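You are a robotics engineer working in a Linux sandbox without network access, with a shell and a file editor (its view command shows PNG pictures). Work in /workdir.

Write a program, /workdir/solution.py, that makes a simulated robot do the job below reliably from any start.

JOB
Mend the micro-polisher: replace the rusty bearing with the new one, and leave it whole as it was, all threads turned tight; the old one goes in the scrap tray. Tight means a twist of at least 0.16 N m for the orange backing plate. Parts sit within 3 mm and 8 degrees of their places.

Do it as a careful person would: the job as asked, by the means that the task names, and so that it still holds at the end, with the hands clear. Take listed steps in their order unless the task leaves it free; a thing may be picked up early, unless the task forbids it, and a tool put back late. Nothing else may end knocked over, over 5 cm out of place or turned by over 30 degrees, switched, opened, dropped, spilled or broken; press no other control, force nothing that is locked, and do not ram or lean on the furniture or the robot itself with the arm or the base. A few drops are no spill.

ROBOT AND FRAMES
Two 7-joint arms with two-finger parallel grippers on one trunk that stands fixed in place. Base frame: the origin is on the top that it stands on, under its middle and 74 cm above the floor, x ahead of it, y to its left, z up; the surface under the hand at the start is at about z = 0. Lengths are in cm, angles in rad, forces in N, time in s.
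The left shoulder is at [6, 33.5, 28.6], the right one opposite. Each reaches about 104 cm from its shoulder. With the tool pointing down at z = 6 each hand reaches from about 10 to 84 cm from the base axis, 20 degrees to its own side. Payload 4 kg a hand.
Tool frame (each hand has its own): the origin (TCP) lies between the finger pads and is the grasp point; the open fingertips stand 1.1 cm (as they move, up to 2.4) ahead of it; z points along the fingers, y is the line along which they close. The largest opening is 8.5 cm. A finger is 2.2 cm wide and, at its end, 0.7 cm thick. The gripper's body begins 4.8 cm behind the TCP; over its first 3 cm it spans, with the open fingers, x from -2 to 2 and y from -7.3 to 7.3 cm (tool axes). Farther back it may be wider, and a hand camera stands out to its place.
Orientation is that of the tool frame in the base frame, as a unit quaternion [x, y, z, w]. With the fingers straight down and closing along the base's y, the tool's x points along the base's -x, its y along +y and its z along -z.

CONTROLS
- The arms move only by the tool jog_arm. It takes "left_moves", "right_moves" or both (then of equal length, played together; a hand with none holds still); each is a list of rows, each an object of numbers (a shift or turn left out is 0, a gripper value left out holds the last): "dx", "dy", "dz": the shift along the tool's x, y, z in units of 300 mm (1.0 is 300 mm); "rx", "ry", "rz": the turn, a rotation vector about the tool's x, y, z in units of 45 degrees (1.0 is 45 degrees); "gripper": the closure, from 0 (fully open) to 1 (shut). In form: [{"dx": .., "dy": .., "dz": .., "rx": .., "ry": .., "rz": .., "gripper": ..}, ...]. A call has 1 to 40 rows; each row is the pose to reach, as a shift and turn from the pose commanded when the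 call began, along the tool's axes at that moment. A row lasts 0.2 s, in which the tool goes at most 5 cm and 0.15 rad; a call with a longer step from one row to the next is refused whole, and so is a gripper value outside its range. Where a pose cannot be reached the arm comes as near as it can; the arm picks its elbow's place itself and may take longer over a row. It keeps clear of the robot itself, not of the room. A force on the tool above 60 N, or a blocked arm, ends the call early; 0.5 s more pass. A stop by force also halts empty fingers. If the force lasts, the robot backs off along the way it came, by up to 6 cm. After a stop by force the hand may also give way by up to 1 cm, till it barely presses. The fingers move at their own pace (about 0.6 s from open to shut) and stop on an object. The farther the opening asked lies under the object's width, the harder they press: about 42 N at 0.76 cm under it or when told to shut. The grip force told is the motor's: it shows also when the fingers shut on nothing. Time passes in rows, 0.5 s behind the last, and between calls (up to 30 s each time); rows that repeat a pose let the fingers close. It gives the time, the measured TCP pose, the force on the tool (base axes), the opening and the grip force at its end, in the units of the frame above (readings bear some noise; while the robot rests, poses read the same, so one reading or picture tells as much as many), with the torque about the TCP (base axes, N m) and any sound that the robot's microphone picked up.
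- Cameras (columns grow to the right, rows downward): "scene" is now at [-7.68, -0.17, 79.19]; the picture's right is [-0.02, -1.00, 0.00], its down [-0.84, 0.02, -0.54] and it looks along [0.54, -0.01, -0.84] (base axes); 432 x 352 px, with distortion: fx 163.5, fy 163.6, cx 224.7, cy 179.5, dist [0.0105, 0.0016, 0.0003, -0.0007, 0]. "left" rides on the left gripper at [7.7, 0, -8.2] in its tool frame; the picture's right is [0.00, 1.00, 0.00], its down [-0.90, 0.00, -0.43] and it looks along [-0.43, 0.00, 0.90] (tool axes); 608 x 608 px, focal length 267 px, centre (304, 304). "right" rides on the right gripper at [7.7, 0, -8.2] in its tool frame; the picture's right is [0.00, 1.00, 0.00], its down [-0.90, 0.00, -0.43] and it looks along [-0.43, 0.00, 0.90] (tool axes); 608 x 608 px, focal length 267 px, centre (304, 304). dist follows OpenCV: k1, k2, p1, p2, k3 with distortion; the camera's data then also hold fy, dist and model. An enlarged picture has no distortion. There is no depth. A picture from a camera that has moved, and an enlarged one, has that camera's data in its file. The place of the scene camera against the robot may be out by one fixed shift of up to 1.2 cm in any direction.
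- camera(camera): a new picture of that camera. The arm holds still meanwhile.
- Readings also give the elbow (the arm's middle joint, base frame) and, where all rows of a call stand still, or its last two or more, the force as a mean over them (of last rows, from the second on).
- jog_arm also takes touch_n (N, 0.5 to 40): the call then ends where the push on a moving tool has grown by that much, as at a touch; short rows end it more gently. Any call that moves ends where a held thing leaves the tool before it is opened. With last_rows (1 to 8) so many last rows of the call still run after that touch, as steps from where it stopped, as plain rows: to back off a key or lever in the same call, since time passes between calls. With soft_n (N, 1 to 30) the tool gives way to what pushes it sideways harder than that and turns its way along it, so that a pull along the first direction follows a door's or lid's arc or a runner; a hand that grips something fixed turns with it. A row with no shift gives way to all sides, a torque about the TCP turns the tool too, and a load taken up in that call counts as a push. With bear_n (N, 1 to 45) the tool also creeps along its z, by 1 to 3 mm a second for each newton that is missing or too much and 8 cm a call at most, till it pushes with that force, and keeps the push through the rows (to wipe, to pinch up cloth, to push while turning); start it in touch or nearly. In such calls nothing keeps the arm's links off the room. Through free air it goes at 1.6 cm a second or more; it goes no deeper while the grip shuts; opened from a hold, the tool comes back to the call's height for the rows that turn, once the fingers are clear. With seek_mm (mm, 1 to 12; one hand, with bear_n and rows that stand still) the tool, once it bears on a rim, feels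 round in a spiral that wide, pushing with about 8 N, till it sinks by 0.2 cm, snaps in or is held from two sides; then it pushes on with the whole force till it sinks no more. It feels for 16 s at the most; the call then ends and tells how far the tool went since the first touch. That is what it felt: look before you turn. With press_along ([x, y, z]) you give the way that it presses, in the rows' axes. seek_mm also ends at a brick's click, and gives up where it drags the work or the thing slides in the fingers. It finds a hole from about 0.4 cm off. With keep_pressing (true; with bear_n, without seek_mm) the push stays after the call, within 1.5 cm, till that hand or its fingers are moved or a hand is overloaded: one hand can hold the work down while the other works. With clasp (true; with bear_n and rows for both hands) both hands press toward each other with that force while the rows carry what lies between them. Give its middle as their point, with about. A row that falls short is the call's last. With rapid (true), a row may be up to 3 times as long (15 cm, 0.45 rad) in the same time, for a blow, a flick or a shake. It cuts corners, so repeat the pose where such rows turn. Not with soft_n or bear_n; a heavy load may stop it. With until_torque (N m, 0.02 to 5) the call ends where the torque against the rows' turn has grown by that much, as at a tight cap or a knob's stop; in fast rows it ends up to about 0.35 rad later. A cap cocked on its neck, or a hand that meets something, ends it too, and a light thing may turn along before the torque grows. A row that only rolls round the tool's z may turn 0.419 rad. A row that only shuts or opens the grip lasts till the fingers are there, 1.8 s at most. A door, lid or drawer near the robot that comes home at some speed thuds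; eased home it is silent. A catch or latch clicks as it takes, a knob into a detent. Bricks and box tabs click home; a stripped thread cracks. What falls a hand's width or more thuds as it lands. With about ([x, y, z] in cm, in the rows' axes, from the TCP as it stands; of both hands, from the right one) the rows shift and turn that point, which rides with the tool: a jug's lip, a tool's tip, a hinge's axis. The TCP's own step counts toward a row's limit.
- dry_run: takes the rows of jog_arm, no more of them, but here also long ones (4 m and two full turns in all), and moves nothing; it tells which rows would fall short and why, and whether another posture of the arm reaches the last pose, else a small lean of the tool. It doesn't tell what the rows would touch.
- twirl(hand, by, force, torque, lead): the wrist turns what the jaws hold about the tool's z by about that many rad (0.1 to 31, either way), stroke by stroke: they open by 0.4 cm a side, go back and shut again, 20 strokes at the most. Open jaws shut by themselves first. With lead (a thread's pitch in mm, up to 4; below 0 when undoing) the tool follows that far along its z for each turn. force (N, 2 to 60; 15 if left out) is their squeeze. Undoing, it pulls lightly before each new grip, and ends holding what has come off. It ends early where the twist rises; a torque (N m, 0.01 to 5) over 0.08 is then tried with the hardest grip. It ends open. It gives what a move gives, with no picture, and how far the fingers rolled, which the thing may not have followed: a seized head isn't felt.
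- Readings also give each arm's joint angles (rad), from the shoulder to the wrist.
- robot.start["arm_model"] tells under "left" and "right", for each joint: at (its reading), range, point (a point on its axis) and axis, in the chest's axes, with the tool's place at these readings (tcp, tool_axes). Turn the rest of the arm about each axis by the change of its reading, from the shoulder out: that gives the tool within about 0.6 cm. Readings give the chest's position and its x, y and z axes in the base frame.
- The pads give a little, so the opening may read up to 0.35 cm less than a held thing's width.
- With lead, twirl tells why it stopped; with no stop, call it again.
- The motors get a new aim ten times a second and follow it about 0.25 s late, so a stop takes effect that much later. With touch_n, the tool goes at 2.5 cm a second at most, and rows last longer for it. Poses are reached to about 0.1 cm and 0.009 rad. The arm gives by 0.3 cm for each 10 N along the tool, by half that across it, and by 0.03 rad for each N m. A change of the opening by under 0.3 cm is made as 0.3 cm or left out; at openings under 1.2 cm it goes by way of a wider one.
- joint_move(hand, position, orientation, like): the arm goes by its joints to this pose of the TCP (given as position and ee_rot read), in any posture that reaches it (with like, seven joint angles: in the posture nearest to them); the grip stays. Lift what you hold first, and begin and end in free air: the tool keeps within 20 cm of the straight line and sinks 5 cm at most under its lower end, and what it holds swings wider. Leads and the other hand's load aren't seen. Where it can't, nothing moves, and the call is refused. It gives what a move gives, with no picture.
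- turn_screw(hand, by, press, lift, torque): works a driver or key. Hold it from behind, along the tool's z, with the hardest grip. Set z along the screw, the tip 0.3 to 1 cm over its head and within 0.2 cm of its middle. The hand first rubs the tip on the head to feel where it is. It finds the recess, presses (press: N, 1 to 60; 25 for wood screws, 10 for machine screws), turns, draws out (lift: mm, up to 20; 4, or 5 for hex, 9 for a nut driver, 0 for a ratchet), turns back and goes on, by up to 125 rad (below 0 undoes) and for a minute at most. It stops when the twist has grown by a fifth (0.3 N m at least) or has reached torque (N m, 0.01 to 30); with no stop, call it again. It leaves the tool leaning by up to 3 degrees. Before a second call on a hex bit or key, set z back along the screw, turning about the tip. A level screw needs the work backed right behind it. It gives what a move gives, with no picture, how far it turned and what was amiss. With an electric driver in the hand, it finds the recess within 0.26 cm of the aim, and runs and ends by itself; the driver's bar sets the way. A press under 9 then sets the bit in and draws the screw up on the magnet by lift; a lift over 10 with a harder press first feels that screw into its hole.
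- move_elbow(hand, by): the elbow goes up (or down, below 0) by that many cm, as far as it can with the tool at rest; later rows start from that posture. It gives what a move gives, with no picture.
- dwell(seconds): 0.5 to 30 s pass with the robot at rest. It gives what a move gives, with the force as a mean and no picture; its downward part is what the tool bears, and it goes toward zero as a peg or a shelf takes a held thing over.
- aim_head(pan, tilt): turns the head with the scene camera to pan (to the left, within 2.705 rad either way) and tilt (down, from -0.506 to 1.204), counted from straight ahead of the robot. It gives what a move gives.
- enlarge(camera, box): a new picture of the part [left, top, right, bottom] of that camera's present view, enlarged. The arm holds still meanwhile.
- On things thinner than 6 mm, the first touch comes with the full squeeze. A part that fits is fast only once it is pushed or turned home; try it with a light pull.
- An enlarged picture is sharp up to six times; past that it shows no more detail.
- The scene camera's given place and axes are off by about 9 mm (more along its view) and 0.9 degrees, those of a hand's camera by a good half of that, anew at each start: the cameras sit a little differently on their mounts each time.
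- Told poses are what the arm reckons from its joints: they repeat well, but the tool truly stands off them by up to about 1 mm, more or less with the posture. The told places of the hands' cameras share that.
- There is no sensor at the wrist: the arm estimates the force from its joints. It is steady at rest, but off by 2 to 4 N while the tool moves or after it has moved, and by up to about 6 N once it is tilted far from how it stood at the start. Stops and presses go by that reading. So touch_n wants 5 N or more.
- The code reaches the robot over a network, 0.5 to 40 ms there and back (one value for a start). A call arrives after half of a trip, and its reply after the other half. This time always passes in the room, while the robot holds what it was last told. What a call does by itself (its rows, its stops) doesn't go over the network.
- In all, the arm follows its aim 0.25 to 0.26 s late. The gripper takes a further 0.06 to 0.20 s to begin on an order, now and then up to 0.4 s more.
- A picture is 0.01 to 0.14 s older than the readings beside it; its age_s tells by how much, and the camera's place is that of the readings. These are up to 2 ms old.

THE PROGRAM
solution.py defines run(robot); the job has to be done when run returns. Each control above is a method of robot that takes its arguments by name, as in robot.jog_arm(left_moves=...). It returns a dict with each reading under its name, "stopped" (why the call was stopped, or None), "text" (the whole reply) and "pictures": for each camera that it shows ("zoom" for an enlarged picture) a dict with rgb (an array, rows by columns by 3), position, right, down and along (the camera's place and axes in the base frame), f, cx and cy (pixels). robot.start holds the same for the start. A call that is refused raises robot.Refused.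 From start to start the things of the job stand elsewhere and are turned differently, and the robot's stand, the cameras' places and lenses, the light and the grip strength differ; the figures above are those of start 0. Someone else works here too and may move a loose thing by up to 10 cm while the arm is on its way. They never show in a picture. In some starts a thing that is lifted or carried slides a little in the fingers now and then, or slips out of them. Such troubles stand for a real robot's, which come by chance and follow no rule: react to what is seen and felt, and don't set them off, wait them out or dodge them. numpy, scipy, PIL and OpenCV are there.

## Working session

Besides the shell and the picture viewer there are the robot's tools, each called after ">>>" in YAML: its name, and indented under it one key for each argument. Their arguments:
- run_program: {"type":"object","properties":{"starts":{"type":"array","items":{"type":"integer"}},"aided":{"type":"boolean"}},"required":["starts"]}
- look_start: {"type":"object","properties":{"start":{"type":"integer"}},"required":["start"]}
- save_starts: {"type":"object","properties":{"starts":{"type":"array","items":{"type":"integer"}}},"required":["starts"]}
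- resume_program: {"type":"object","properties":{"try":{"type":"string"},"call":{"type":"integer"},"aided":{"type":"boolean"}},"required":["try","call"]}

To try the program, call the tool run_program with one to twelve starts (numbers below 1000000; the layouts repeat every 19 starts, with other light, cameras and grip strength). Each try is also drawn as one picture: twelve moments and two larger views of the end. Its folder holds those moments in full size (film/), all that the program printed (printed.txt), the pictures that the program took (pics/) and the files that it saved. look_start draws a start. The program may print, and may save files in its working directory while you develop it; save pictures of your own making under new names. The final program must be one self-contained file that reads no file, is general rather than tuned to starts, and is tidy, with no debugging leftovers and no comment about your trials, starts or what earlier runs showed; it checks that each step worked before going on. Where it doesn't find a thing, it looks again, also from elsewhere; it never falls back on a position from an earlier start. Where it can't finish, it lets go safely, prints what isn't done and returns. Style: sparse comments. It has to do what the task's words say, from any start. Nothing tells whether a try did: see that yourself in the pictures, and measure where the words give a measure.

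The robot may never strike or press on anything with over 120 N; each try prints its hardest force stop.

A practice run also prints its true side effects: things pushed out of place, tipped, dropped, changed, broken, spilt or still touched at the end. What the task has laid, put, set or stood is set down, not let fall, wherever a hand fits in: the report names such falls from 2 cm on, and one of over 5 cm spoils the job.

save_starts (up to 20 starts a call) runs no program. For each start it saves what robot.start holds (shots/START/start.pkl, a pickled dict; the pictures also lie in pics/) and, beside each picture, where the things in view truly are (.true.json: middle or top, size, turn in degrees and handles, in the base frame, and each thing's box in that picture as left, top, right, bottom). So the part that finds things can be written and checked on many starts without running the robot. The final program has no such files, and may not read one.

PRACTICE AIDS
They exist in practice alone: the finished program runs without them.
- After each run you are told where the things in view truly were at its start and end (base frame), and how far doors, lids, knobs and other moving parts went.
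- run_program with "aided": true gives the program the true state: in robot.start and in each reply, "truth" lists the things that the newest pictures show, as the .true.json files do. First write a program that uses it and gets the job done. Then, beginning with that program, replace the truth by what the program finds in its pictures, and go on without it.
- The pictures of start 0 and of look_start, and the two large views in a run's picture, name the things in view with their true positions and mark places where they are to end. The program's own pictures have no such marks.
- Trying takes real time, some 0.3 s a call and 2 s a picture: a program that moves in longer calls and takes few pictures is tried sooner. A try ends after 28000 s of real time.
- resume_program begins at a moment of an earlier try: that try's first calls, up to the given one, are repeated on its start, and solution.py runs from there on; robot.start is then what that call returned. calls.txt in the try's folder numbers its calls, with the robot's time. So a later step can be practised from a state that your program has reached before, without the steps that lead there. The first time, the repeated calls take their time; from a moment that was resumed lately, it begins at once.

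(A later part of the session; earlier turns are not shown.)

```bash
cd /workdir && sed -n 1,330p solution.py
```

```text
"""Replace the micro-polisher's bearing: one hand holds the body down, the other strips and rebuilds the spindle.

Lengths are in cm, angles in rad. A hand's heading is the direction, seen from above, of its camera side.
"""
from collections import Counter
from contextlib import suppress
from dataclasses import dataclass, replace
from functools import partial
from itertools import product

import cv2
import numpy as np
from scipy.optimize import least_squares
from scipy.spatial.transform import Rotation as Rot

UP = np.array([0.0, 0.0, 1.0])
OPEN = 8.5
STILL = np.zeros(3), np.zeros(3)


class Trouble(Exception):
    """A step that could not be made to work."""


def wrap(angle):
    return (angle + np.pi) % (2 * np.pi) - np.pi


def unit(angle):
    return np.array([np.cos(angle), np.sin(angle)])


def direction(vector):
    return np.arctan2(vector[1], vector[0])


def at(xy, z):
    return np.array([xy[0], xy[1], z], float)


def upright(heading, lean=0.0):
    """Fingers down, their tips leaning toward the camera side by `lean`."""
    return Rot.from_euler('z', heading + np.pi) * Rot.from_euler('y', np.pi + lean)


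def fingertip(opening):
    """How far the fingertips stand ahead of the TCP."""
    return np.sqrt(5.71 ** 2 - (opening / 2 - 0.492) ** 2) - 3.244


class Arm:
    """Kinematics from the arm model that the robot tells."""

    def __init__(self, start, name):
        model = start['arm_model'][name]
        origin, axes = np.array(start['chest position']), np.array(start['chest axes'])
        self.side = 1 if name == 'left' else -1
        self.zero, self.range = np.array(model['at']), np.array(model['range'])
        self.points = np.array(model['point']) @ axes + origin
        self.axes = np.array(model['axis']) @ axes
        self.axes /= np.linalg.norm(self.axes, axis=1)[:, None]
        self.tcp = np.array(model['tcp']) @ axes + origin
        self.tool = (np.array(model['tool_axes']) @ axes).T
        self.shoulder = self.points[1]
        self.upper, self.fore, self.wrist = np.linalg.norm(
            np.diff([*self.points[1:6:2], self.tcp], axis=0), axis=1)

    def forward(self, joints):
        turns = Rot.from_rotvec(self.axes * (joints - self.zero)[:, None]).as_matrix()
        rot, shift, points = np.eye(3), np.zeros(3), []
        for point, turn in zip(self.points, turns):
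            points.append(rot @ point + shift)
            shift = shift + rot @ (point - turn @ point)
            rot = rot @ turn
        return rot @ self.tcp + shift, rot @ self.tool, np.array(points)

    def azimuth(self, pos):
        return direction(pos[:2] - self.shoulder[:2])

    def elbow(self, wrist):
        """The highest elbow for a wrist point."""
        span = np.linalg.norm(wrist - self.shoulder)
        way = (wrist - self.shoulder) / span
        along = min((self.upper ** 2 - self.fore ** 2 + span ** 2) / (2 * span), self.upper)
        rise = UP - way * way[2]
        return self.shoulder + along * way + np.sqrt(self.upper ** 2 - along ** 2) * rise / np.linalg.norm(rise)

    def within_reach(self, pos, rot):
        """The nearest place to `pos` that leaves the elbow a little bent."""
        way = pos - self.wrist * rot.apply(UP) - self.shoulder
        return pos - way * max(1 - (self.upper + self.fore - 2.0) / np.linalg.norm(way), 0)

    def posture(self, pos, rot):
        """Joint angles for a pose with the elbow high, and how far they miss it."""
        elbow = self.elbow(pos - self.wrist * rot.apply(UP))
        goal = rot.as_matrix()

        def miss(joints):
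            tcp, tool, points = self.forward(joints)
            return np.r_[tcp - pos, 30 * Rot.from_matrix(tool @ goal.T).as_rotvec(),
                         0.01 * (points[3] - elbow), 0.03 * joints[[2, 4]]]

        low, high = self.range[:, 0] + 0.12, self.range[:, 1] - 0.12
        guesses = [[-self.side * self.azimuth(pos), 0.5, 0, 1.4, 0, 1.2, roll] for roll in (-2.0, 2.0)]
        fits = [least_squares(miss, np.clip(guess, low + 0.01, high - 0.01), bounds=(low, high), max_nfev=40)
                for guess in guesses]
        best = min(fits, key=lambda fit: fit.cost)
        return best.x, np.linalg.norm(best.fun[:6])


class Hand:
    def __init__(self, robot, name):
        self.robot, self.name = robot, name
        self.arm = Arm(robot.start, name)
        self.read(robot.start)
        self.aim = self.pos, self.rot
        self.camera_error, self.calibrated = np.zeros(6), False
        self.wood = self.held = self.dropped = None
        self.first_picture = robot.start['pictures'][name]
        view = View(self.first_picture, self.camera_error)
        self.mount = self.rot.inv().apply(view.pos - self.pos), self.rot.inv().apply(view.axes)

    def read(self, reply):
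        self.pos = np.array(reply[self.name + '_position'], float)
        self.rot = Rot.from_quat(reply[self.name + '_ee_rot'])
        self.joints = np.array(reply[self.name + '_joint angles'], float)
        self.force = np.array(reply[self.name + '_contact_force'], float)
        self.twist = reply[self.name + '_ft_torque'][2]
        self.opening, self.grip_force = reply[self.name + '_opening'], reply[self.name + '_grip_force']
        self.stopped = reply.get('stopped') or ('out of reach' if 'out of reach' in reply.get('text', '') else None)

    @property
    def heading(self):
        return direction(self.rot.apply([1, 0, 0]))

    @property
    def roll(self):
        """The last joint's angle, counted like the heading."""
        return -self.arm.side * self.joints[6]

    def jog(self, steps, **options):
        """Play (shift, turn) steps given in tool axes; True if the call ran to its end."""
        rows = [dict(zip(('dx', 'dy', 'dz', 'rx', 'ry', 'rz'),
                         map(float, np.r_[np.divide(shift, 30), np.divide(turn, np.pi / 4)]))) for shift, turn in steps]
        self.read(self.robot.jog_arm(**{self.name + '_moves': rows}, **options))
        pos, rot = self.aim
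        shift, turn = steps[-1]
        self.aim = pos + rot.apply(shift), rot * Rot.from_rotvec(turn)
        off = np.linalg.norm(self.aim[0] - self.pos) > 0.18 or (self.aim[1].inv() * self.rot).magnitude() > 0.02
        if self.stopped or off:
            self.aim = self.pos, self.rot
        if self.stopped and 'left the tool' in self.stopped:
            self.dropped = self.pos
        return not self.stopped

    def path(self, pos, rot, stride):
        """Steps along a straight line, turning whichever way keeps the last joint in range."""
        start, base = self.aim
        heading, goal = (direction(r.apply([1, 0, 0])) for r in (base, rot))
        swing = wrap(self.arm.azimuth(pos) - self.arm.azimuth(start))
        turn = wrap(goal - heading)
        if abs(turn) > 0.3 and abs(self.roll + turn - swing) > np.pi:
            turn -= 2 * np.pi * np.sign(self.roll + turn - swing)
        lean = (base.inv() * Rot.from_euler('z', -turn) * rot).as_rotvec()
        count = int(np.ceil(max(np.linalg.norm(pos - start) / stride, (abs(turn) + np.linalg.norm(lean)) / 0.14, 1)))
        return [(start + (pos - start) * k / count,
                 Rot.from_euler('z', turn * k / count) * base * Rot.from_rotvec(lean * k / count))
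                for k in range(1, count + 1)]

    def slide(self, pos, rot=None, stride=4.0, **options):
        """Go straight to a pose; True unless something ended the move early."""
        poses = self.path(np.asarray(pos, float), self.aim[1] if rot is None else rot, stride)
        for first in range(0, len(poses), 20):
            start, base = self.aim
            steps = [(base.inv().apply(p - start), (base.inv() * r).as_rotvec()) for p, r in poses[first:first + 20]]
            if not self.jog(steps, **options):
                return False
        return True

    def feel(self, pos, stride, force):
        """Go toward a place; False if something is in the way. The force reading wavers, so a touch must repeat."""
        for count in range(8):
            before = self.pos
            if self.slide(pos, stride=stride, touch_n=force):
                return True
            if count and np.linalg.norm(self.pos - before) < 0.15:
                break
        return False

    def move(self, pos, rot=None, within=0.2):
        """Go to a pose through free air and make sure of having got there."""
        rot = self.aim[1] if rot is None else rot
        for _ in range(3):
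            if np.linalg.norm(self.pos - pos) < within and (self.rot.inv() * rot).magnitude() < 0.025:
                return
            if self.slide(pos, rot):
                self.aim = 0.4 * self.aim[0] + 0.6 * self.pos, self.aim[1]
            elif 'left the tool' not in self.stopped:
                break
        if np.linalg.norm(self.pos - pos) > 0.5:
            raise Trouble(f'the {self.name} hand could not get to its place ({self.stopped})')

    def push(self, shift, rows=3):
        """Shift the aim, whatever resists, and read the force at rest."""
        shift = self.rot.inv().apply(shift)
        return self.jog([(shift * min(k / rows, 1), np.zeros(3)) for k in range(1, rows + 3)])

    def turn(self, angle, step, pitch, **options):
        """Turn about the tool's axis, anticlockwise from above, following a right-hand thread."""
        count = int(np.ceil(abs(angle) / step))
        return self.jog([(-UP * pitch * part / (2 * np.pi), -UP * part)
                         for part in angle * np.arange(1, count + 1) / count], **options)

    def wiggle(self, twist):
        """Pull a little way while twisting out and back, which eases a tight fit; the tighter, the shorter the way."""
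        rise = np.clip(1.8 + 0.08 * self.force[2], 0.45, 1.1)
        return self.jog([(-UP * rise * k / 18, -UP * twist * (1 - abs(k % 6 - 3) / 3)) for k in range(1, 19)])

    def rise(self, z):
        if self.pos[2] < z - 0.2:
            self.move(self.arm.within_reach(at(self.aim[0], z), self.rot))

    def swing(self, pos, rot):
        """Go by the joints into the best posture for a pose; for use well above the table."""
        pos = self.arm.within_reach(pos, rot)
        joints, _ = self.arm.posture(pos, rot)
        try:
            self.read(self.robot.joint_move(hand=self.name, position=pos.tolist(), orientation=rot.as_quat().tolist(),
                                            like=joints.tolist()))
            self.aim = (pos, rot) if np.linalg.norm(self.pos - pos) < 0.18 else (self.pos, self.rot)
        except self.robot.Refused as refusal:
            self.move(pos, rot)

    def grip(self, opening):
        row = {'gripper': float(np.clip(1 - opening / OPEN, 0, 1))}
        self.read(self.robot.jog_arm(**{self.name + '_moves': [row, row]}))
        return self.opening

    def holds(self):
        if self.held is None:
            return False
        if self.grip_force < 1.0:
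            self.jog([STILL] * 3)
        if self.grip_force > 1.0 and (self.held is PAD or abs(self.opening - self.held.width) < 0.3):
            return True
        self.held = None
        return False

    def release(self, part):
        self.grip(min(part.width + 1.6, OPEN))
        self.held = None

    def look(self, point=None, radius=0.0):
        """A picture of the hand's camera; with a point, one enlarged to `radius` round it and taken at rest."""
        if point is None:
            reply = self.robot.camera(camera=self.name)
            return View(reply['pictures'][self.name], self.camera_error)
        self.jog([STILL])
        first, size = self.first_picture, len(self.first_picture['rgb'])
        ray = self.mount[1] @ (self.rot.inv().apply(point - self.pos) - self.mount[0])
        half = int(np.clip(first['f'] * (radius + 0.5) / max(ray[2], 1), size / 12, size / 2))
        middle = np.array([first['cx'], first['cy']]) + first['f'] * ray[:2] / max(ray[2], 1)
        u, v = (int(c) for c in np.clip(middle, half, size - half))
        reply = self.robot.enlarge(camera=self.name, box=[u - half, v - half, u + half, v + half])
        return View(reply['pictures']['zoom'], self.camera_error)


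class View:
    """A picture with its camera, corrected by the camera's estimated mounting error."""

    def __init__(self, picture, error):
        self.picture = picture
        self.rgb = np.asarray(picture['rgb'], np.uint8)
        told = np.array([picture['right'], picture['down'], picture['along']], float)
        self.pos = np.array(picture['position']) + error[:3] @ told
        self.axes = Rot.from_rotvec(error[3:]).as_matrix() @ told
        self.f, self.middle = picture['f'], np.array([picture['cx'], picture['cy']]) - 0.5

    def project(self, points):
        rays = (points - self.pos) @ self.axes.T
        return self.middle + self.f * rays[..., :2] / np.maximum(rays[..., 2:], 1e-3)

    def onto(self, point, z):
        """Where the ray through a point meets a height."""
        return self.pos + (point - self.pos) * (z - self.pos[2]) / (point[2] - self.pos[2])

    def sample(self, image, points, outside=0.0):
        """Values of an image of this view's size at the places of a 2-D array of points."""
        pixels = self.project(points).astype(np.float32)
        return cv2.remap(image, pixels[..., 0], pixels[..., 1], cv2.INTER_LINEAR, borderValue=[outside] * 4)

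CELL = 0.5
TALLEST = 27.0
GRID = np.stack(np.meshgrid(np.arange(-10, 96, CELL), np.arange(-62, 62, CELL), indexing='ij'), -1)
WOOD = np.array([200.0, 165.0, 115.0])
HUES = {'wood': (36, 22, 0.24), 'purple': (305, 42, 0.1), 'red': (357, 16, 0.33), 'teal': (182, 28, 0.2),
        'yellow': (58, 12, 0.4), 'blue': (226, 25, 0.2), 'rust': (14, 14, 0.3)}


def wood_colour(view):
    pixels = view.rgb[::4, ::4].reshape(-1, 3).astype(float)
    red, green, blue = pixels.T
    warm = (green > 1.12 * blue) & (red > 0.95 * green) & (red < 1.5 * green) & (red > 50)
    return np.median(pixels[warm], axis=0) if warm.sum() > 200 else WOOD


def colour_masks(view, wood):
    """Masks by colour name, with the colours balanced on how this camera shows the wooden top."""
    balanced = cv2.GaussianBlur(view.rgb * (WOOD / wood / 255).astype(np.float32), (0, 0), 0.8)
    hue, saturation, value = cv2.split(cv2.cvtColor(balanced, cv2.COLOR_RGB2HSV))
    masks = {name: (abs((hue - middle + 180) % 360 - 180) < width) & (saturation > least) & (value > 0.25)
             for name, (middle, width, least) in HUES.items()}
    masks['wood'] = cv2.morphologyEx(np.uint8(masks['wood'] & (value > 0.45)), cv2.MORPH_OPEN, np.ones((11, 11)))
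    masks['dark'] = (saturation < 0.35) & (value < 0.55)
    masks['pale'] = (saturation < 0.24) & (value > 0.45)
    masks['brass'] = (masks['wood'] == 0) & (value > 0.7) | (saturation > 0.55) & (abs(hue - 45) < 15)
    return {name: mask.astype(np.float32) for name, mask in masks.items()}


def overview_masks(view):
    """The colour masks of a whole picture; 'seen' is the part of it that the fingers leave free."""
    rows, columns = np.indices(view.rgb.shape[:2]) / len(view.rgb)
    seen = np.float32((rows < 0.58) | ((abs(columns - 0.5) < 0.16) & (rows < 0.82)))
    return dict({name: mask * seen for name, mask in colour_masks(view, wood_colour(view)).items()}, seen=seen)


def patch(u0, u1, v0, v1):
    """Points that fill a rectangle and its mirror image across the u axis."""
    u, v = np.meshgrid(np.arange(u0, u1 + 0.01, 0.4), np.arange(v0, v1 + 0.01, 0.4))
    return np.r_[np.c_[u.ravel(), v.ravel()], np.c_[u.ravel(), -v.ravel()]]
```

```bash
cd /workdir && sed -n 880,1429p solution.py
```

```text
        if self.holding:
            self.holder.push(4.0 * UP, 8)
            self.holding = False
        self.rest(self.holder)

    def set_up(self):
        for _ in range(4):
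            self.survey()
            self.share_work()
            if not self.holder.calibrated:
                with suppress(Trouble):
                    self.calibrate(self.holder)
                self.rest(self.holder)
            if not self.calibrate(self.worker):
                continue
            if self.room_at(self.worker, NEW, self.lying[NEW], holding=True) < 1.5:
                self.fetch(NEW, self.worker)
            if self.take_hold():
                return
        raise Trouble('the polisher could not be held down')

    # Loose parts

    def search(self, hand, part):
        """Places where a part may lie, with their scores: its last one, then the best matches in views from around."""
        last = self.lying[part]
        yield last, 0.0
        tried = []
        for offset in [np.zeros(2)] * 2 + [reach * unit(k * np.pi / 2 + reach) for reach in (10, 20) for k in range(4)]:
            over = at(last + offset, TRAVEL)
            liking = hand.heading + (2.0 if tried and not offset.any() else 0.0)
            heading, room = self.best_heading(hand, over, hand.opening, self.other_arm(hand), liking=liking)
            if room < 0.5:
                continue
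            self.travel(hand, over[:2], heading)
            centre = at(over, part.height)
            view = hand.look(centre, 14.0)
            known = [place for other, place in self.lying.items() if other is not part]
            for _ in range(2):
                seen = locate(view, part, centre, 13.0, step=0.13,
                              favour=colour_favour(view, part, hand.wood, known + tried))
                tried.append(seen.pos[:2])
                if seen.score > 0.3:
                    yield seen.pos[:2], seen.score

    def sight(self, hand, part, place):
        """A close look for a part that stands on the top or in a tray; None if it is not there."""
        view = hand.look(at(place, part.height), part.radius + 3.0)
        seen = locate(view, part, at(place, part.height), 2.2, turn=np.pi, favour=colour_favour(view, part, hand.wood))
        around = at(seen.pos, TRAY_FLOOR) + arc(part.extent + 1.4, 0, 0, np.pi, 36)[:, :3]
        masks = colour_masks(view, hand.wood)
        floor = TRAY_FLOOR if view.sample(masks['teal'] + masks['red'], around[None]).mean() > 0.6 else 0.0
        seen = refine(view, part, seen, floor + part.height)
        return seen if seen.score > 0.4 else None

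    def grasp_heading(self, hand, part, place, yaw=None):
        headings = HEADINGS
        if yaw is not None and part.winged:
            headings = [yaw + turn for turn in wrap(self.heading - self.yaw) + HEADINGS if abs(np.sin(turn)) > 0.85
                        and self.clearance(self.worker, at(self.spindle, 11.0), self.yaw + turn, 4.6,
                                           self.holder_arm[LINKS:]) > 0] or [yaw + self.heading - self.yaw]
        obstacles = np.r_[self.fixtures(part), self.other_arm(hand)]
        return self.best_heading(hand, at(place, 2.8), part.width + 2.0, obstacles, headings, self.liking(hand, place))

    def pick(self, hand, part):
        """Take a loose part off the top or out of its tray; False if it is not found within reach."""
        for _ in range(6):
            hand.grip(min(part.width + 2.0, OPEN))
            for place, score in self.search(hand, part):
                heading, room = self.grasp_heading(hand, part, place)
                if room > -1.0:
                    self.travel(hand, place, heading)
                    if self.sink(hand, at(place, part.height + 6.0), room) and (seen := self.sight(hand, part, place)):
                        break
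                elif score > 0.5 and max(self.room_at(other, part, place) for other in self.hands) > 0:
                    self.lying[part] = place
                    return False
            else:
                return False
            place = self.lying[part] = seen.pos[:2]
            heading, _ = self.grasp_heading(hand, part, place, seen.yaw)
            pos = at(place + wing_offset(part, seen.yaw, heading), seen.pos[2] - part.height + part.reach)
            hand.move(at(pos, part.height + 6.0), upright(heading), within=0.12)
            if self.close_on(hand, part, pos):
                self.wing_in_hand = wrap(seen.yaw - heading)
                hand.slide(pos + 3.0 * UP, stride=0.7)
                if hand.holds():
                    return True
            hand.release(part)
            hand.rise(part.height + 6.0)
        return False

    @staticmethod
    def sink(hand, pos, room):
        """Go down to a place, feeling the way where room is short; False if something is there."""
        if room < 1.5:
            return hand.feel(pos, 0.5, 9)
        hand.move(pos)
        return True

    def close_on(self, hand, part, pos, squeeze=4.0):
        if not hand.feel(pos + 0.1 * UP, 0.5, 9) and hand.pos[2] > pos[2] + 0.3:
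            return False
        hand.slide(pos)
        hand.grip(squeeze if part is PAD else 0)
        hand.held, hand.dropped = part, None
        return hand.holds()

    def set_down(self, hand, part, place, floor=0.0):
        """Lower the held part till it touches and let it go; False if it is lost or something is in the way."""
        level = floor + part.reach
        hand.move(at(place, level + LOW))
        if hand.holds() and hand.feel(at(place, level + 1.0), 0.5, 9):
            hand.slide(at(place, level - 0.45), stride=0.15, touch_n=5)
        if not hand.holds():
            return False
        if hand.pos[2] > level + 1.2:
            hand.rise(TRAVEL)
            return False
        self.lying[part] = place - wing_offset(part, hand.heading + self.wing_in_hand, hand.heading)
        hand.release(part)
        hand.rise(level + LOW)
        return True

    def park(self, hand, taker=None):
        """Put the held part on a bare spot that its next taker can reach; False if it slips out on the way."""
        part, blocked = hand.held, []
        for _ in range(4):
            place, _ = self.parking(part, [hand] if taker in (None, hand) else [taker, hand], blocked)
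            if place is None:
                break
            with suppress(Trouble):
                self.travel(hand, place, self.liking(hand, place))
                if hand.holds() and self.set_down(hand, part, place):
                    return True
            if not hand.holds():
                return False
            blocked.append([*place, 1.0, 4.0])
        raise Trouble(f'there is no room to put the {part.name} down')

    def beside_scrap(self, hand, heading, obstacles):
        """The nearest free place next to the scrap tray from which the camera sees it."""
        sides = [self.scrap - reach * unit(heading + turn)
                 for reach, turn in product((9.5, 12.0), np.linspace(-1.8, 1.8, 9))]
        free = [side for side in sides if all(
            self.clearance(hand, at(place, TRAY_FLOOR + OLD.reach + LOW), heading, OLD.width, obstacles) > 1.0
            for place in np.linspace(side, self.scrap, 4)[:3])]
        return min(free, key=lambda side: np.linalg.norm(side - hand.pos[:2]) + np.linalg.norm(side - self.scrap),
                   default=self.scrap)

    def discard(self, hand):
        """Carry the held old bearing low over the scrap tray's rim, set it down and see that it is there."""
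        for _ in range(4):
            obstacles = np.r_[self.fixtures(), self.other_arm(hand)]
            heading, room = self.best_heading(hand, at(self.scrap, 3.0), 4.6, obstacles)
            if room < (1.5 if self.holding else -1.0) or not hand.holds():
                break
            side = self.beside_scrap(hand, heading, obstacles)
            self.travel(hand, side, heading)
            place, _, score = Table([hand.look()]).find(SCRAP_TRAY)
            if score < 0.4 or not hand.holds():
                break
            moved, self.scrap = np.linalg.norm(place - self.scrap), place
            if moved > 2.0:
                continue
            hand.move(at(side, TRAY_FLOOR + OLD.reach + LOW))
            if hand.holds() and self.set_down(hand, OLD, place, TRAY_FLOOR):
                hand.rise(OLD.height + 6.0)
                seen = self.sight(hand, OLD, place)
                self.scrapped = seen is not None and seen.pos[2] > OLD.height + TRAY_FLOOR / 2
                break
        return self.scrapped

    def lay_aside(self, hand):
        if hand.held is not OLD:
            return self.park(hand)
        with suppress(Trouble):
            self.discard(hand)
        return self.scrapped or OLD in self.lying or hand.holds() and self.park(hand, self.runners(OLD, self.scrap)[0])

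    def take(self, hand, part):
        """Get a part that is not fitted into the hand, even if it has fallen back onto the spindle."""
        nearby = self.holding and np.linalg.norm(self.lying[part] - self.spindle) < 4.0
        if not (nearby and self.draw_off(part, settled=False)):
            with suppress(Trouble):
                self.pick(hand, part)
        if hand.holds():
            del self.lying[part]
        return hand.holds()

    def bring(self, hand, part, deliver, helped=True):
        """Deliver a part, picking it up first, and again whenever it gets lost on the way."""
        for _ in range(8):
            if not hand.holds():
                self.lying.setdefault(part, (hand.pos if hand.dropped is None else hand.dropped)[:2])
            if hand.holds() or self.take(hand, part):
                if deliver():
                    return
            elif helped:
                self.fetch(part, hand)
            else:
                break
        raise Trouble(f'the {part.name} could not be brought to its place')

    def fetch(self, part, taker):
        """Leave the polisher, and with either hand put a part where its taker can get at it."""
        holding = self.holding
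        self.let_go()
        for hand in self.runners(part, self.lying[part]):
            try:
                self.bring(hand, part, partial(self.park, hand, taker), helped=False)
                break
            except Trouble as trouble:
                failure = trouble
            finally:
                self.rest(hand)
        else:
            raise failure
        if holding:
            self.keep_hold(LIGHT)

    # The spindle

    def measure_spindle(self, views, mark):
        """Take the spindle's place from its tip or from a part that sits on it; False if that is not seen.

        A large shift is believed only if two views agree on it.
        """
        def fit(view, reach):
            return refine(view, mark, locate(view, mark, at(self.spindle, mark.top), reach, step=0.05), mark.top)

        fits = [fit(views[-1], 0.5)]
        if fits[0].score < 0.4 and len(views) > 1:
            fits = [fit(view, 3.0) for view in views]
        found = min(seen.score for seen in fits) >= 0.4 and np.linalg.norm(fits[0].pos - fits[-1].pos) < 0.25
        if found:
            self.spindle = fits[-1].pos[:2]
        return found

    def inspect(self, part, settled=False):
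        """Measure the spindle afresh and find where on it the uppermost part sits; None if it is not there."""
        hand, views = self.worker, []
        mark = TIP if part.top <= TIP.top else part if settled else None
        for lift in (3.5, 6.0):
            hand.move(at(self.spindle, max(part.top, TIP.top) + lift))
            view = hand.look(at(self.spindle, max(part.top, 9.5)), 3.5)
            views.append(view)
            measured = mark and self.measure_spindle(views, mark)
            if mark and not measured and len(views) == 1:
                continue
            tops = np.arange(part.top, max(part.seat, TIP.top) + part.height + 0.4, 0.4)
            seen = max((locate(view, part, at(self.spindle, top), 0.6, yaw=self.yaw, turn=0.3) for top in tops),
                       key=lambda sighting: sighting.score)
            if part is PAD:
                seen = refine(view, PAD, seen, PAD.top)
            else:
                ray = seen.pos - view.pos
                seen.pos = view.pos + ray * ((self.spindle - view.pos[:2]) @ ray[:2]) / (ray[:2] @ ray[:2])
            fair = seen.score > (0.28 if settled and measured else 0.33) and seen.pos[2] > part.top - 0.5
            if part is not PAD and (not fair or seen.pos[2] > part.top + 0.6):
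                askew = self.find_askew(view, part)
                if askew and (not fair or askew.score > seen.score + 0.05):
                    return askew
            if fair:
                return seen
        return None

    def find_askew(self, view, part):
        """Look for a part that hangs tilted on the spindle's thread; the steeper it hangs, the better it must match."""
        top, found = at(self.spindle, max(part.seat, SHOULDER) + part.height), []
        for pivot in np.arange(6) * np.pi / 6:
            seen = locate(view, part, top, 0.8, depth=0.5, yaw=self.yaw, tilt=0.9, pivot=pivot, step=0.13)
            middle = seen.pos - Rot.from_rotvec(seen.tilt).apply(part.height / 2 * UP)
            if np.linalg.norm(middle[:2] - self.spindle) < 0.75 and seen.score > 0.36 + 0.06 * seen.steep:
                found.append(replace(seen, pos=at(middle, top[2] + 0.35)))
        return max(found, key=lambda sighting: sighting.score, default=None)

    def stroke_range(self):
        """The heading from which a clockwise stroke has the most room."""
        hand, pos = self.worker, at(self.spindle, 14.0)
        starts = hand.arm.azimuth(pos) + STROKE / 2 + np.linspace(-0.9, 0.9, 7)
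        room = [min(self.clearance(hand, pos, start - turn, 6.2, self.other_arm(hand))
                    for turn in np.linspace(0, STROKE, 9)) for start in starts]
        return starts[np.argmax(np.minimum(room, 3.0) - 0.1 * abs(starts - starts[3]))]

    def regrip(self, pos, heading):
        """Let the held part go where it sits on the spindle, and grip it again from another pose."""
        hand = self.worker
        hand.grip(hand.held.width + 1.3)
        hand.move(pos, upright(heading))
        hand.grip(0)
        return hand.holds()

    def unscrew(self, settled):
        hand = self.worker
        pos, start = at(self.spindle, PLATE.seat + PLATE.reach + 0.2), self.stroke_range() - STROKE
        hand.grip(6.6)
        hand.move(pos + 3.0 * UP, upright(start))
        if not (self.close_on(hand, PLATE, pos) and self.bear_down(FIRM)):
            return False
        for count in range(24):
            hand.turn(STROKE, 0.15, PITCH)
            if (count >= 11 or not settled) and hand.slide(hand.aim[0] + 1.4 * UP, stride=0.12, touch_n=7):
                return hand.holds()
            if not (hand.holds() and self.regrip(pos, start)):
                break
        return False

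    def pull_off(self, part, seen):
        """Grip a part on the spindle and draw it up; one that hangs steeply is taken by its level diameter."""
        hand, place, heading = self.worker, self.spindle, self.heading
        level = part.seat if part is PAD else max(seen.pos[2] - part.height, part.seat)
        opening = min(part.width + 1.6, OPEN)
        if seen.steep:
            place, level, holder = seen.pos[:2], SHOULDER, self.other_arm(hand)
            heading = max(HEADINGS, key=lambda facing: -abs(np.cos(facing - direction(seen.tilt)))
                          + min(self.clearance(hand, at(place, level + part.reach), facing, opening, holder), 1.0))
        covered = max(part.seat + part.inset - 0.1 - level, 0)
        pos = at(place + wing_offset(part, seen.yaw, heading), level + covered + 0.1 + fingertip(part.width))
        hand.grip(opening)
        hand.move(at(pos, part.clear), upright(heading), within=0.12)
        if not self.close_on(hand, part, pos, squeeze=2.5):
            return False
        self.wing_in_hand = wrap(seen.yaw - heading)
        return self.draw_up(part, pos, covered)

    def draw_up(self, part, pos, covered=0.0):
        """Draw the held part off in short stages, so that a slip is noticed before the fingers drag the spindle.

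        A bearing is twisted to and fro all the way, and gripped lower down once it is out of its pocket.
        """
        hand = self.worker
        if part in FAST and not self.bear_down(FIRM):
            return False
        twist = max((-0.45, 0.45), key=lambda turn: self.clearance(hand, pos, hand.heading + turn, part.width,
                                                                   self.holder_arm[LINKS:]))
        stage = 1.2 if part in (OLD, NEW, SEAL) else 3.0
        while hand.holds() and hand.pos[2] < part.clear:
            height = hand.pos[2]
            binding = part in (OLD, NEW) and height < part.clear - 1.8
            if binding and covered and height > pos[2] + 1.2:
                self.regrip(at(pos, height - covered), self.heading)
                covered = 0
                continue
            finished = hand.wiggle(twist) if binding else hand.push(stage * UP, int(stage / 0.3))
            if not finished or hand.pos[2] < height + 0.05:
                return False
        return hand.holds()

    def draw_off(self, part, settled):
        """Get the uppermost part off the spindle and into the hand; False if it is not on the spindle."""
        hand = self.worker
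        for _ in range(5):
            self.keep_hold(FIRM if part in FAST else LIGHT)
            self.travel(hand, self.spindle, self.heading)
            seen = self.inspect(part, settled)
            if seen is None:
                return False
            if part.winged and settled and abs(wrap(seen.yaw - self.yaw)) < 0.07:
                self.yaw = seen.yaw
            if self.unscrew(settled) if part is PLATE else self.pull_off(part, seen):
                return True
            hand.release(part)
            hand.move(at(hand.pos, max(part.top, TIP.top) + 3.5))
            settled = False
        raise Trouble(f'the {part.name} does not come off')

    def take_off(self, part, settled=True):
        if not self.draw_off(part, settled):
            self.lying[part] = self.spindle
        self.fitted.remove(part)
        self.bring(self.worker, part, partial(self.lay_aside, self.worker))

    def present(self, part):
        """Hold the part up beside the spindle and measure both; gives the TCP's offset from its underside, or None."""
        hand, mark = self.worker, PLATE if part is PAD else TIP
        heading = self.stroke_range() if part is PLATE else self.heading
        if part.winged:
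            heading = self.yaw - self.wing_in_hand
        offset = at(wing_offset(part, self.yaw, heading), part.reach)
        views = []
        for back in (1.0, 3.0):
            self.travel(hand, self.spindle + offset[:2] - (back + mark.radius) * unit(heading), heading)
            views.append(hand.look(at(self.spindle, mark.top), mark.radius + 2.5))
            if found := self.measure_spindle(views, mark):
                break
        if not hand.holds():
            return None
        if not found or np.linalg.norm(self.spindle - self.anchor) > (0.6 if part.winged else 2.5):
            self.park(hand)
            self.find_anew()
            self.keep_hold(LIGHT)
            return None
        return offset if part is PAD else self.check_grip(part, offset)

    def check_grip(self, part, offset):
        """Correct the offset by where the held part is seen; None if it has shifted so far that it is taken afresh."""
        hand = self.worker
        top = hand.pos - offset + part.height * UP
        view = hand.look(top, part.radius + 1.8)
        seen = locate(view, part, top, 0.8, yaw=self.yaw, turn=0.2)
        if (seen.score < 0.25 or np.linalg.norm(seen.pos - top) > 0.2) and self.retakes[part] < 2:
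            self.retakes[part] += 1
            self.park(hand)
            return None
        return offset if seen.score < 0.25 else offset + top - seen.pos

    def thread_on(self, part, over):
        """Lower the held part onto the spindle; False if its hole does not find the tip."""
        hand, threaded = self.worker, over[2] + max(part.seat + 0.7, SHOULDER + 0.3)
        hand.slide(over + (part.seat - 0.3) * UP, stride=0.2, touch_n=5)
        for options in ({'bear_n': 16}, {'bear_n': 24, 'seek_mm': 4}, {'bear_n': 26}):
            if part is not PAD and hand.pos[2] > threaded and hand.holds() and self.bear_down(FIRM):
                hand.jog([STILL] * 8, **options)
        return part is PAD or np.linalg.norm(hand.pos[:2] - over[:2]) < 0.6 and hand.pos[2] < threaded

    def push_down(self, part, over):
        """Push the held part down the spindle; False if it sticks short of its seat and is to be taken afresh."""
        hand = self.worker
        hand.jog([STILL] * 15, bear_n=PUSH.get(part, 12))
        stuck = part is not PAD and hand.pos[2] > over[2] + part.seat + 0.5 and self.retakes[part] < 4
        self.retakes[part] += stuck
        return not stuck

    def put_on(self, part, correction):
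        hand = self.worker
        offset = self.present(part)
        if offset is None:
            return False
        over = at(self.spindle + correction, 0) + offset
        hand.move(over + (max(TIP.top, part.seat) + 1.2) * UP, within=0.08)
        if not hand.holds():
            return False
        placed = self.thread_on(part, over)
        if part is PLATE:
            self.tight = placed and hand.holds() and self.screw_tight()
        elif placed and hand.holds():
            placed = self.push_down(part, over)
        if not placed and hand.holds() and self.draw_up(part, over):
            self.park(hand)
            return False
        hand.release(part)
        return True

    def press_home(self, part, top):
        """Press on the part's top with a fingertip on either side of the spindle."""
        hand, opening = self.worker, 2.2 if part is PAD else 1.5
        hand.move(at(self.spindle, top + fingertip(opening) + 1.2))
        hand.grip(opening)
        hand.slide(at(self.spindle, part.top + fingertip(opening) - 0.2), stride=0.2, touch_n=5)
        for _ in range(5):
            height = hand.pos[2]
            hand.jog([STILL] * 12, bear_n=PRESS.get(part, 20))
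            if hand.pos[2] < part.top + fingertip(opening) + 0.05 or hand.pos[2] > height - 0.05:
                break
        hand.push(1.5 * UP)
        hand.release(part)

    def tighten(self):
        """Add twist in small steps; True once the reading, less the wrist's own friction, is well over 0.16 N m."""
        hand = self.worker
        if not self.bear_down(FIRM):
            return False
        for _ in range(14):
            hand.turn(-0.015, 0.02, 0.0)
            if abs(hand.twist) > 0.7:
                break
        return abs(hand.twist) > 0.6

    def screw_tight(self):
        """Turn the held plate on; True if it came tight, and only after the whole length of its thread."""
        hand = self.worker
        start, pos = hand.heading, at(self.spindle, PLATE.seat + PLATE.reach + 0.25)
        self.bear_down(FIRM)
        for count in range(24):
            options = {'bear_n': 6} if count < 3 else {}
            free = hand.turn(-STROKE, 0.15 if count < 9 else 0.1, PITCH, until_torque=0.45, **options)
            if not free and self.tighten():
                return count >= 8
            if not (hand.holds() and self.regrip(pos, start)):
                break
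        return False

    def fit(self, part):
        """Put a part on the spindle and see it seated; one that sits amiss comes off for another try."""
        correction = np.zeros(2)
        for leeway in (0.2, 0.22, 0.25, 0.3):
            if part in self.fitted:
                self.take_off(part, settled=False)
            self.bring(self.worker, part, partial(self.put_on, part, correction))
            seen = self.inspect(part, settled=part is PLATE and self.tight)
            for count in range(2):
                if seen is None or seen.steep or part is PLATE:
                    break
                if seen.pos[2] > part.top + 0.2 or part in PRESS and not count:
                    self.press_home(part, max(seen.pos[2], part.top))
                    seen = self.inspect(part)
            if seen is None:
                self.lying[part] = self.spindle
                continue
            self.fitted.append(part)
            miss = seen.pos[:2] - self.spindle
            seated = np.linalg.norm(miss) < leeway and seen.pos[2] < part.top + leeway
            if seated and abs(wrap(seen.yaw - self.yaw)) < 0.08 and (part is not PLATE or self.tight):
                return
            if part is PAD:
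                correction = np.clip(correction - miss, -0.12, 0.12)
        raise Trouble(f'the {part.name} does not seat')

    def scrap_old(self):
        self.let_go()
        for attempt in range(3):
            if self.scrapped:
                break
            if attempt:
                self.survey()
            hand = self.runners(OLD, self.scrap)[0]
            self.bring(hand, OLD, partial(self.lay_aside, hand))
            self.rest(hand)
        if not self.scrapped:
            raise Trouble('the rusty bearing was not seen in the scrap tray')

    def steps(self):
        return ([('hold the polisher down', self.set_up)]
                + [(f'take off the {part.name}', partial(self.take_off, part)) for part in STACK + [OLD]]
                + [(f'fit the {part.name}', partial(self.fit, part)) for part in [NEW] + STACK[::-1]]
                + [('leave the rusty bearing in the scrap tray, hands clear', self.scrap_old)])

    def give_up(self):
        """Set down what is held and draw both hands back."""
        for hand in (self.worker, self.holder):
            with suppress(Trouble, self.robot.Refused):
                if hand.holds() and (hand.pos[2] > TRAVEL - 1 or np.linalg.norm(hand.pos[:2] - self.spindle) > 2):
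                    self.park(hand)
            with suppress(Trouble, self.robot.Refused):
                if not hand.holds() and (hand is self.worker or not self.holding):
                    hand.grip(min(hand.opening + 1.6, OPEN))
                self.rest(hand)


def run(robot):
    job = Job(robot)
    steps = job.steps()
    for index, (name, step) in enumerate(steps):
        try:
            step()
        except (Trouble, robot.Refused) as trouble:
            job.give_up()
            print(f'Stopped: {trouble}. Not done: ' + '; '.join(name for name, _ in steps[index:]) + '.')
            return
```

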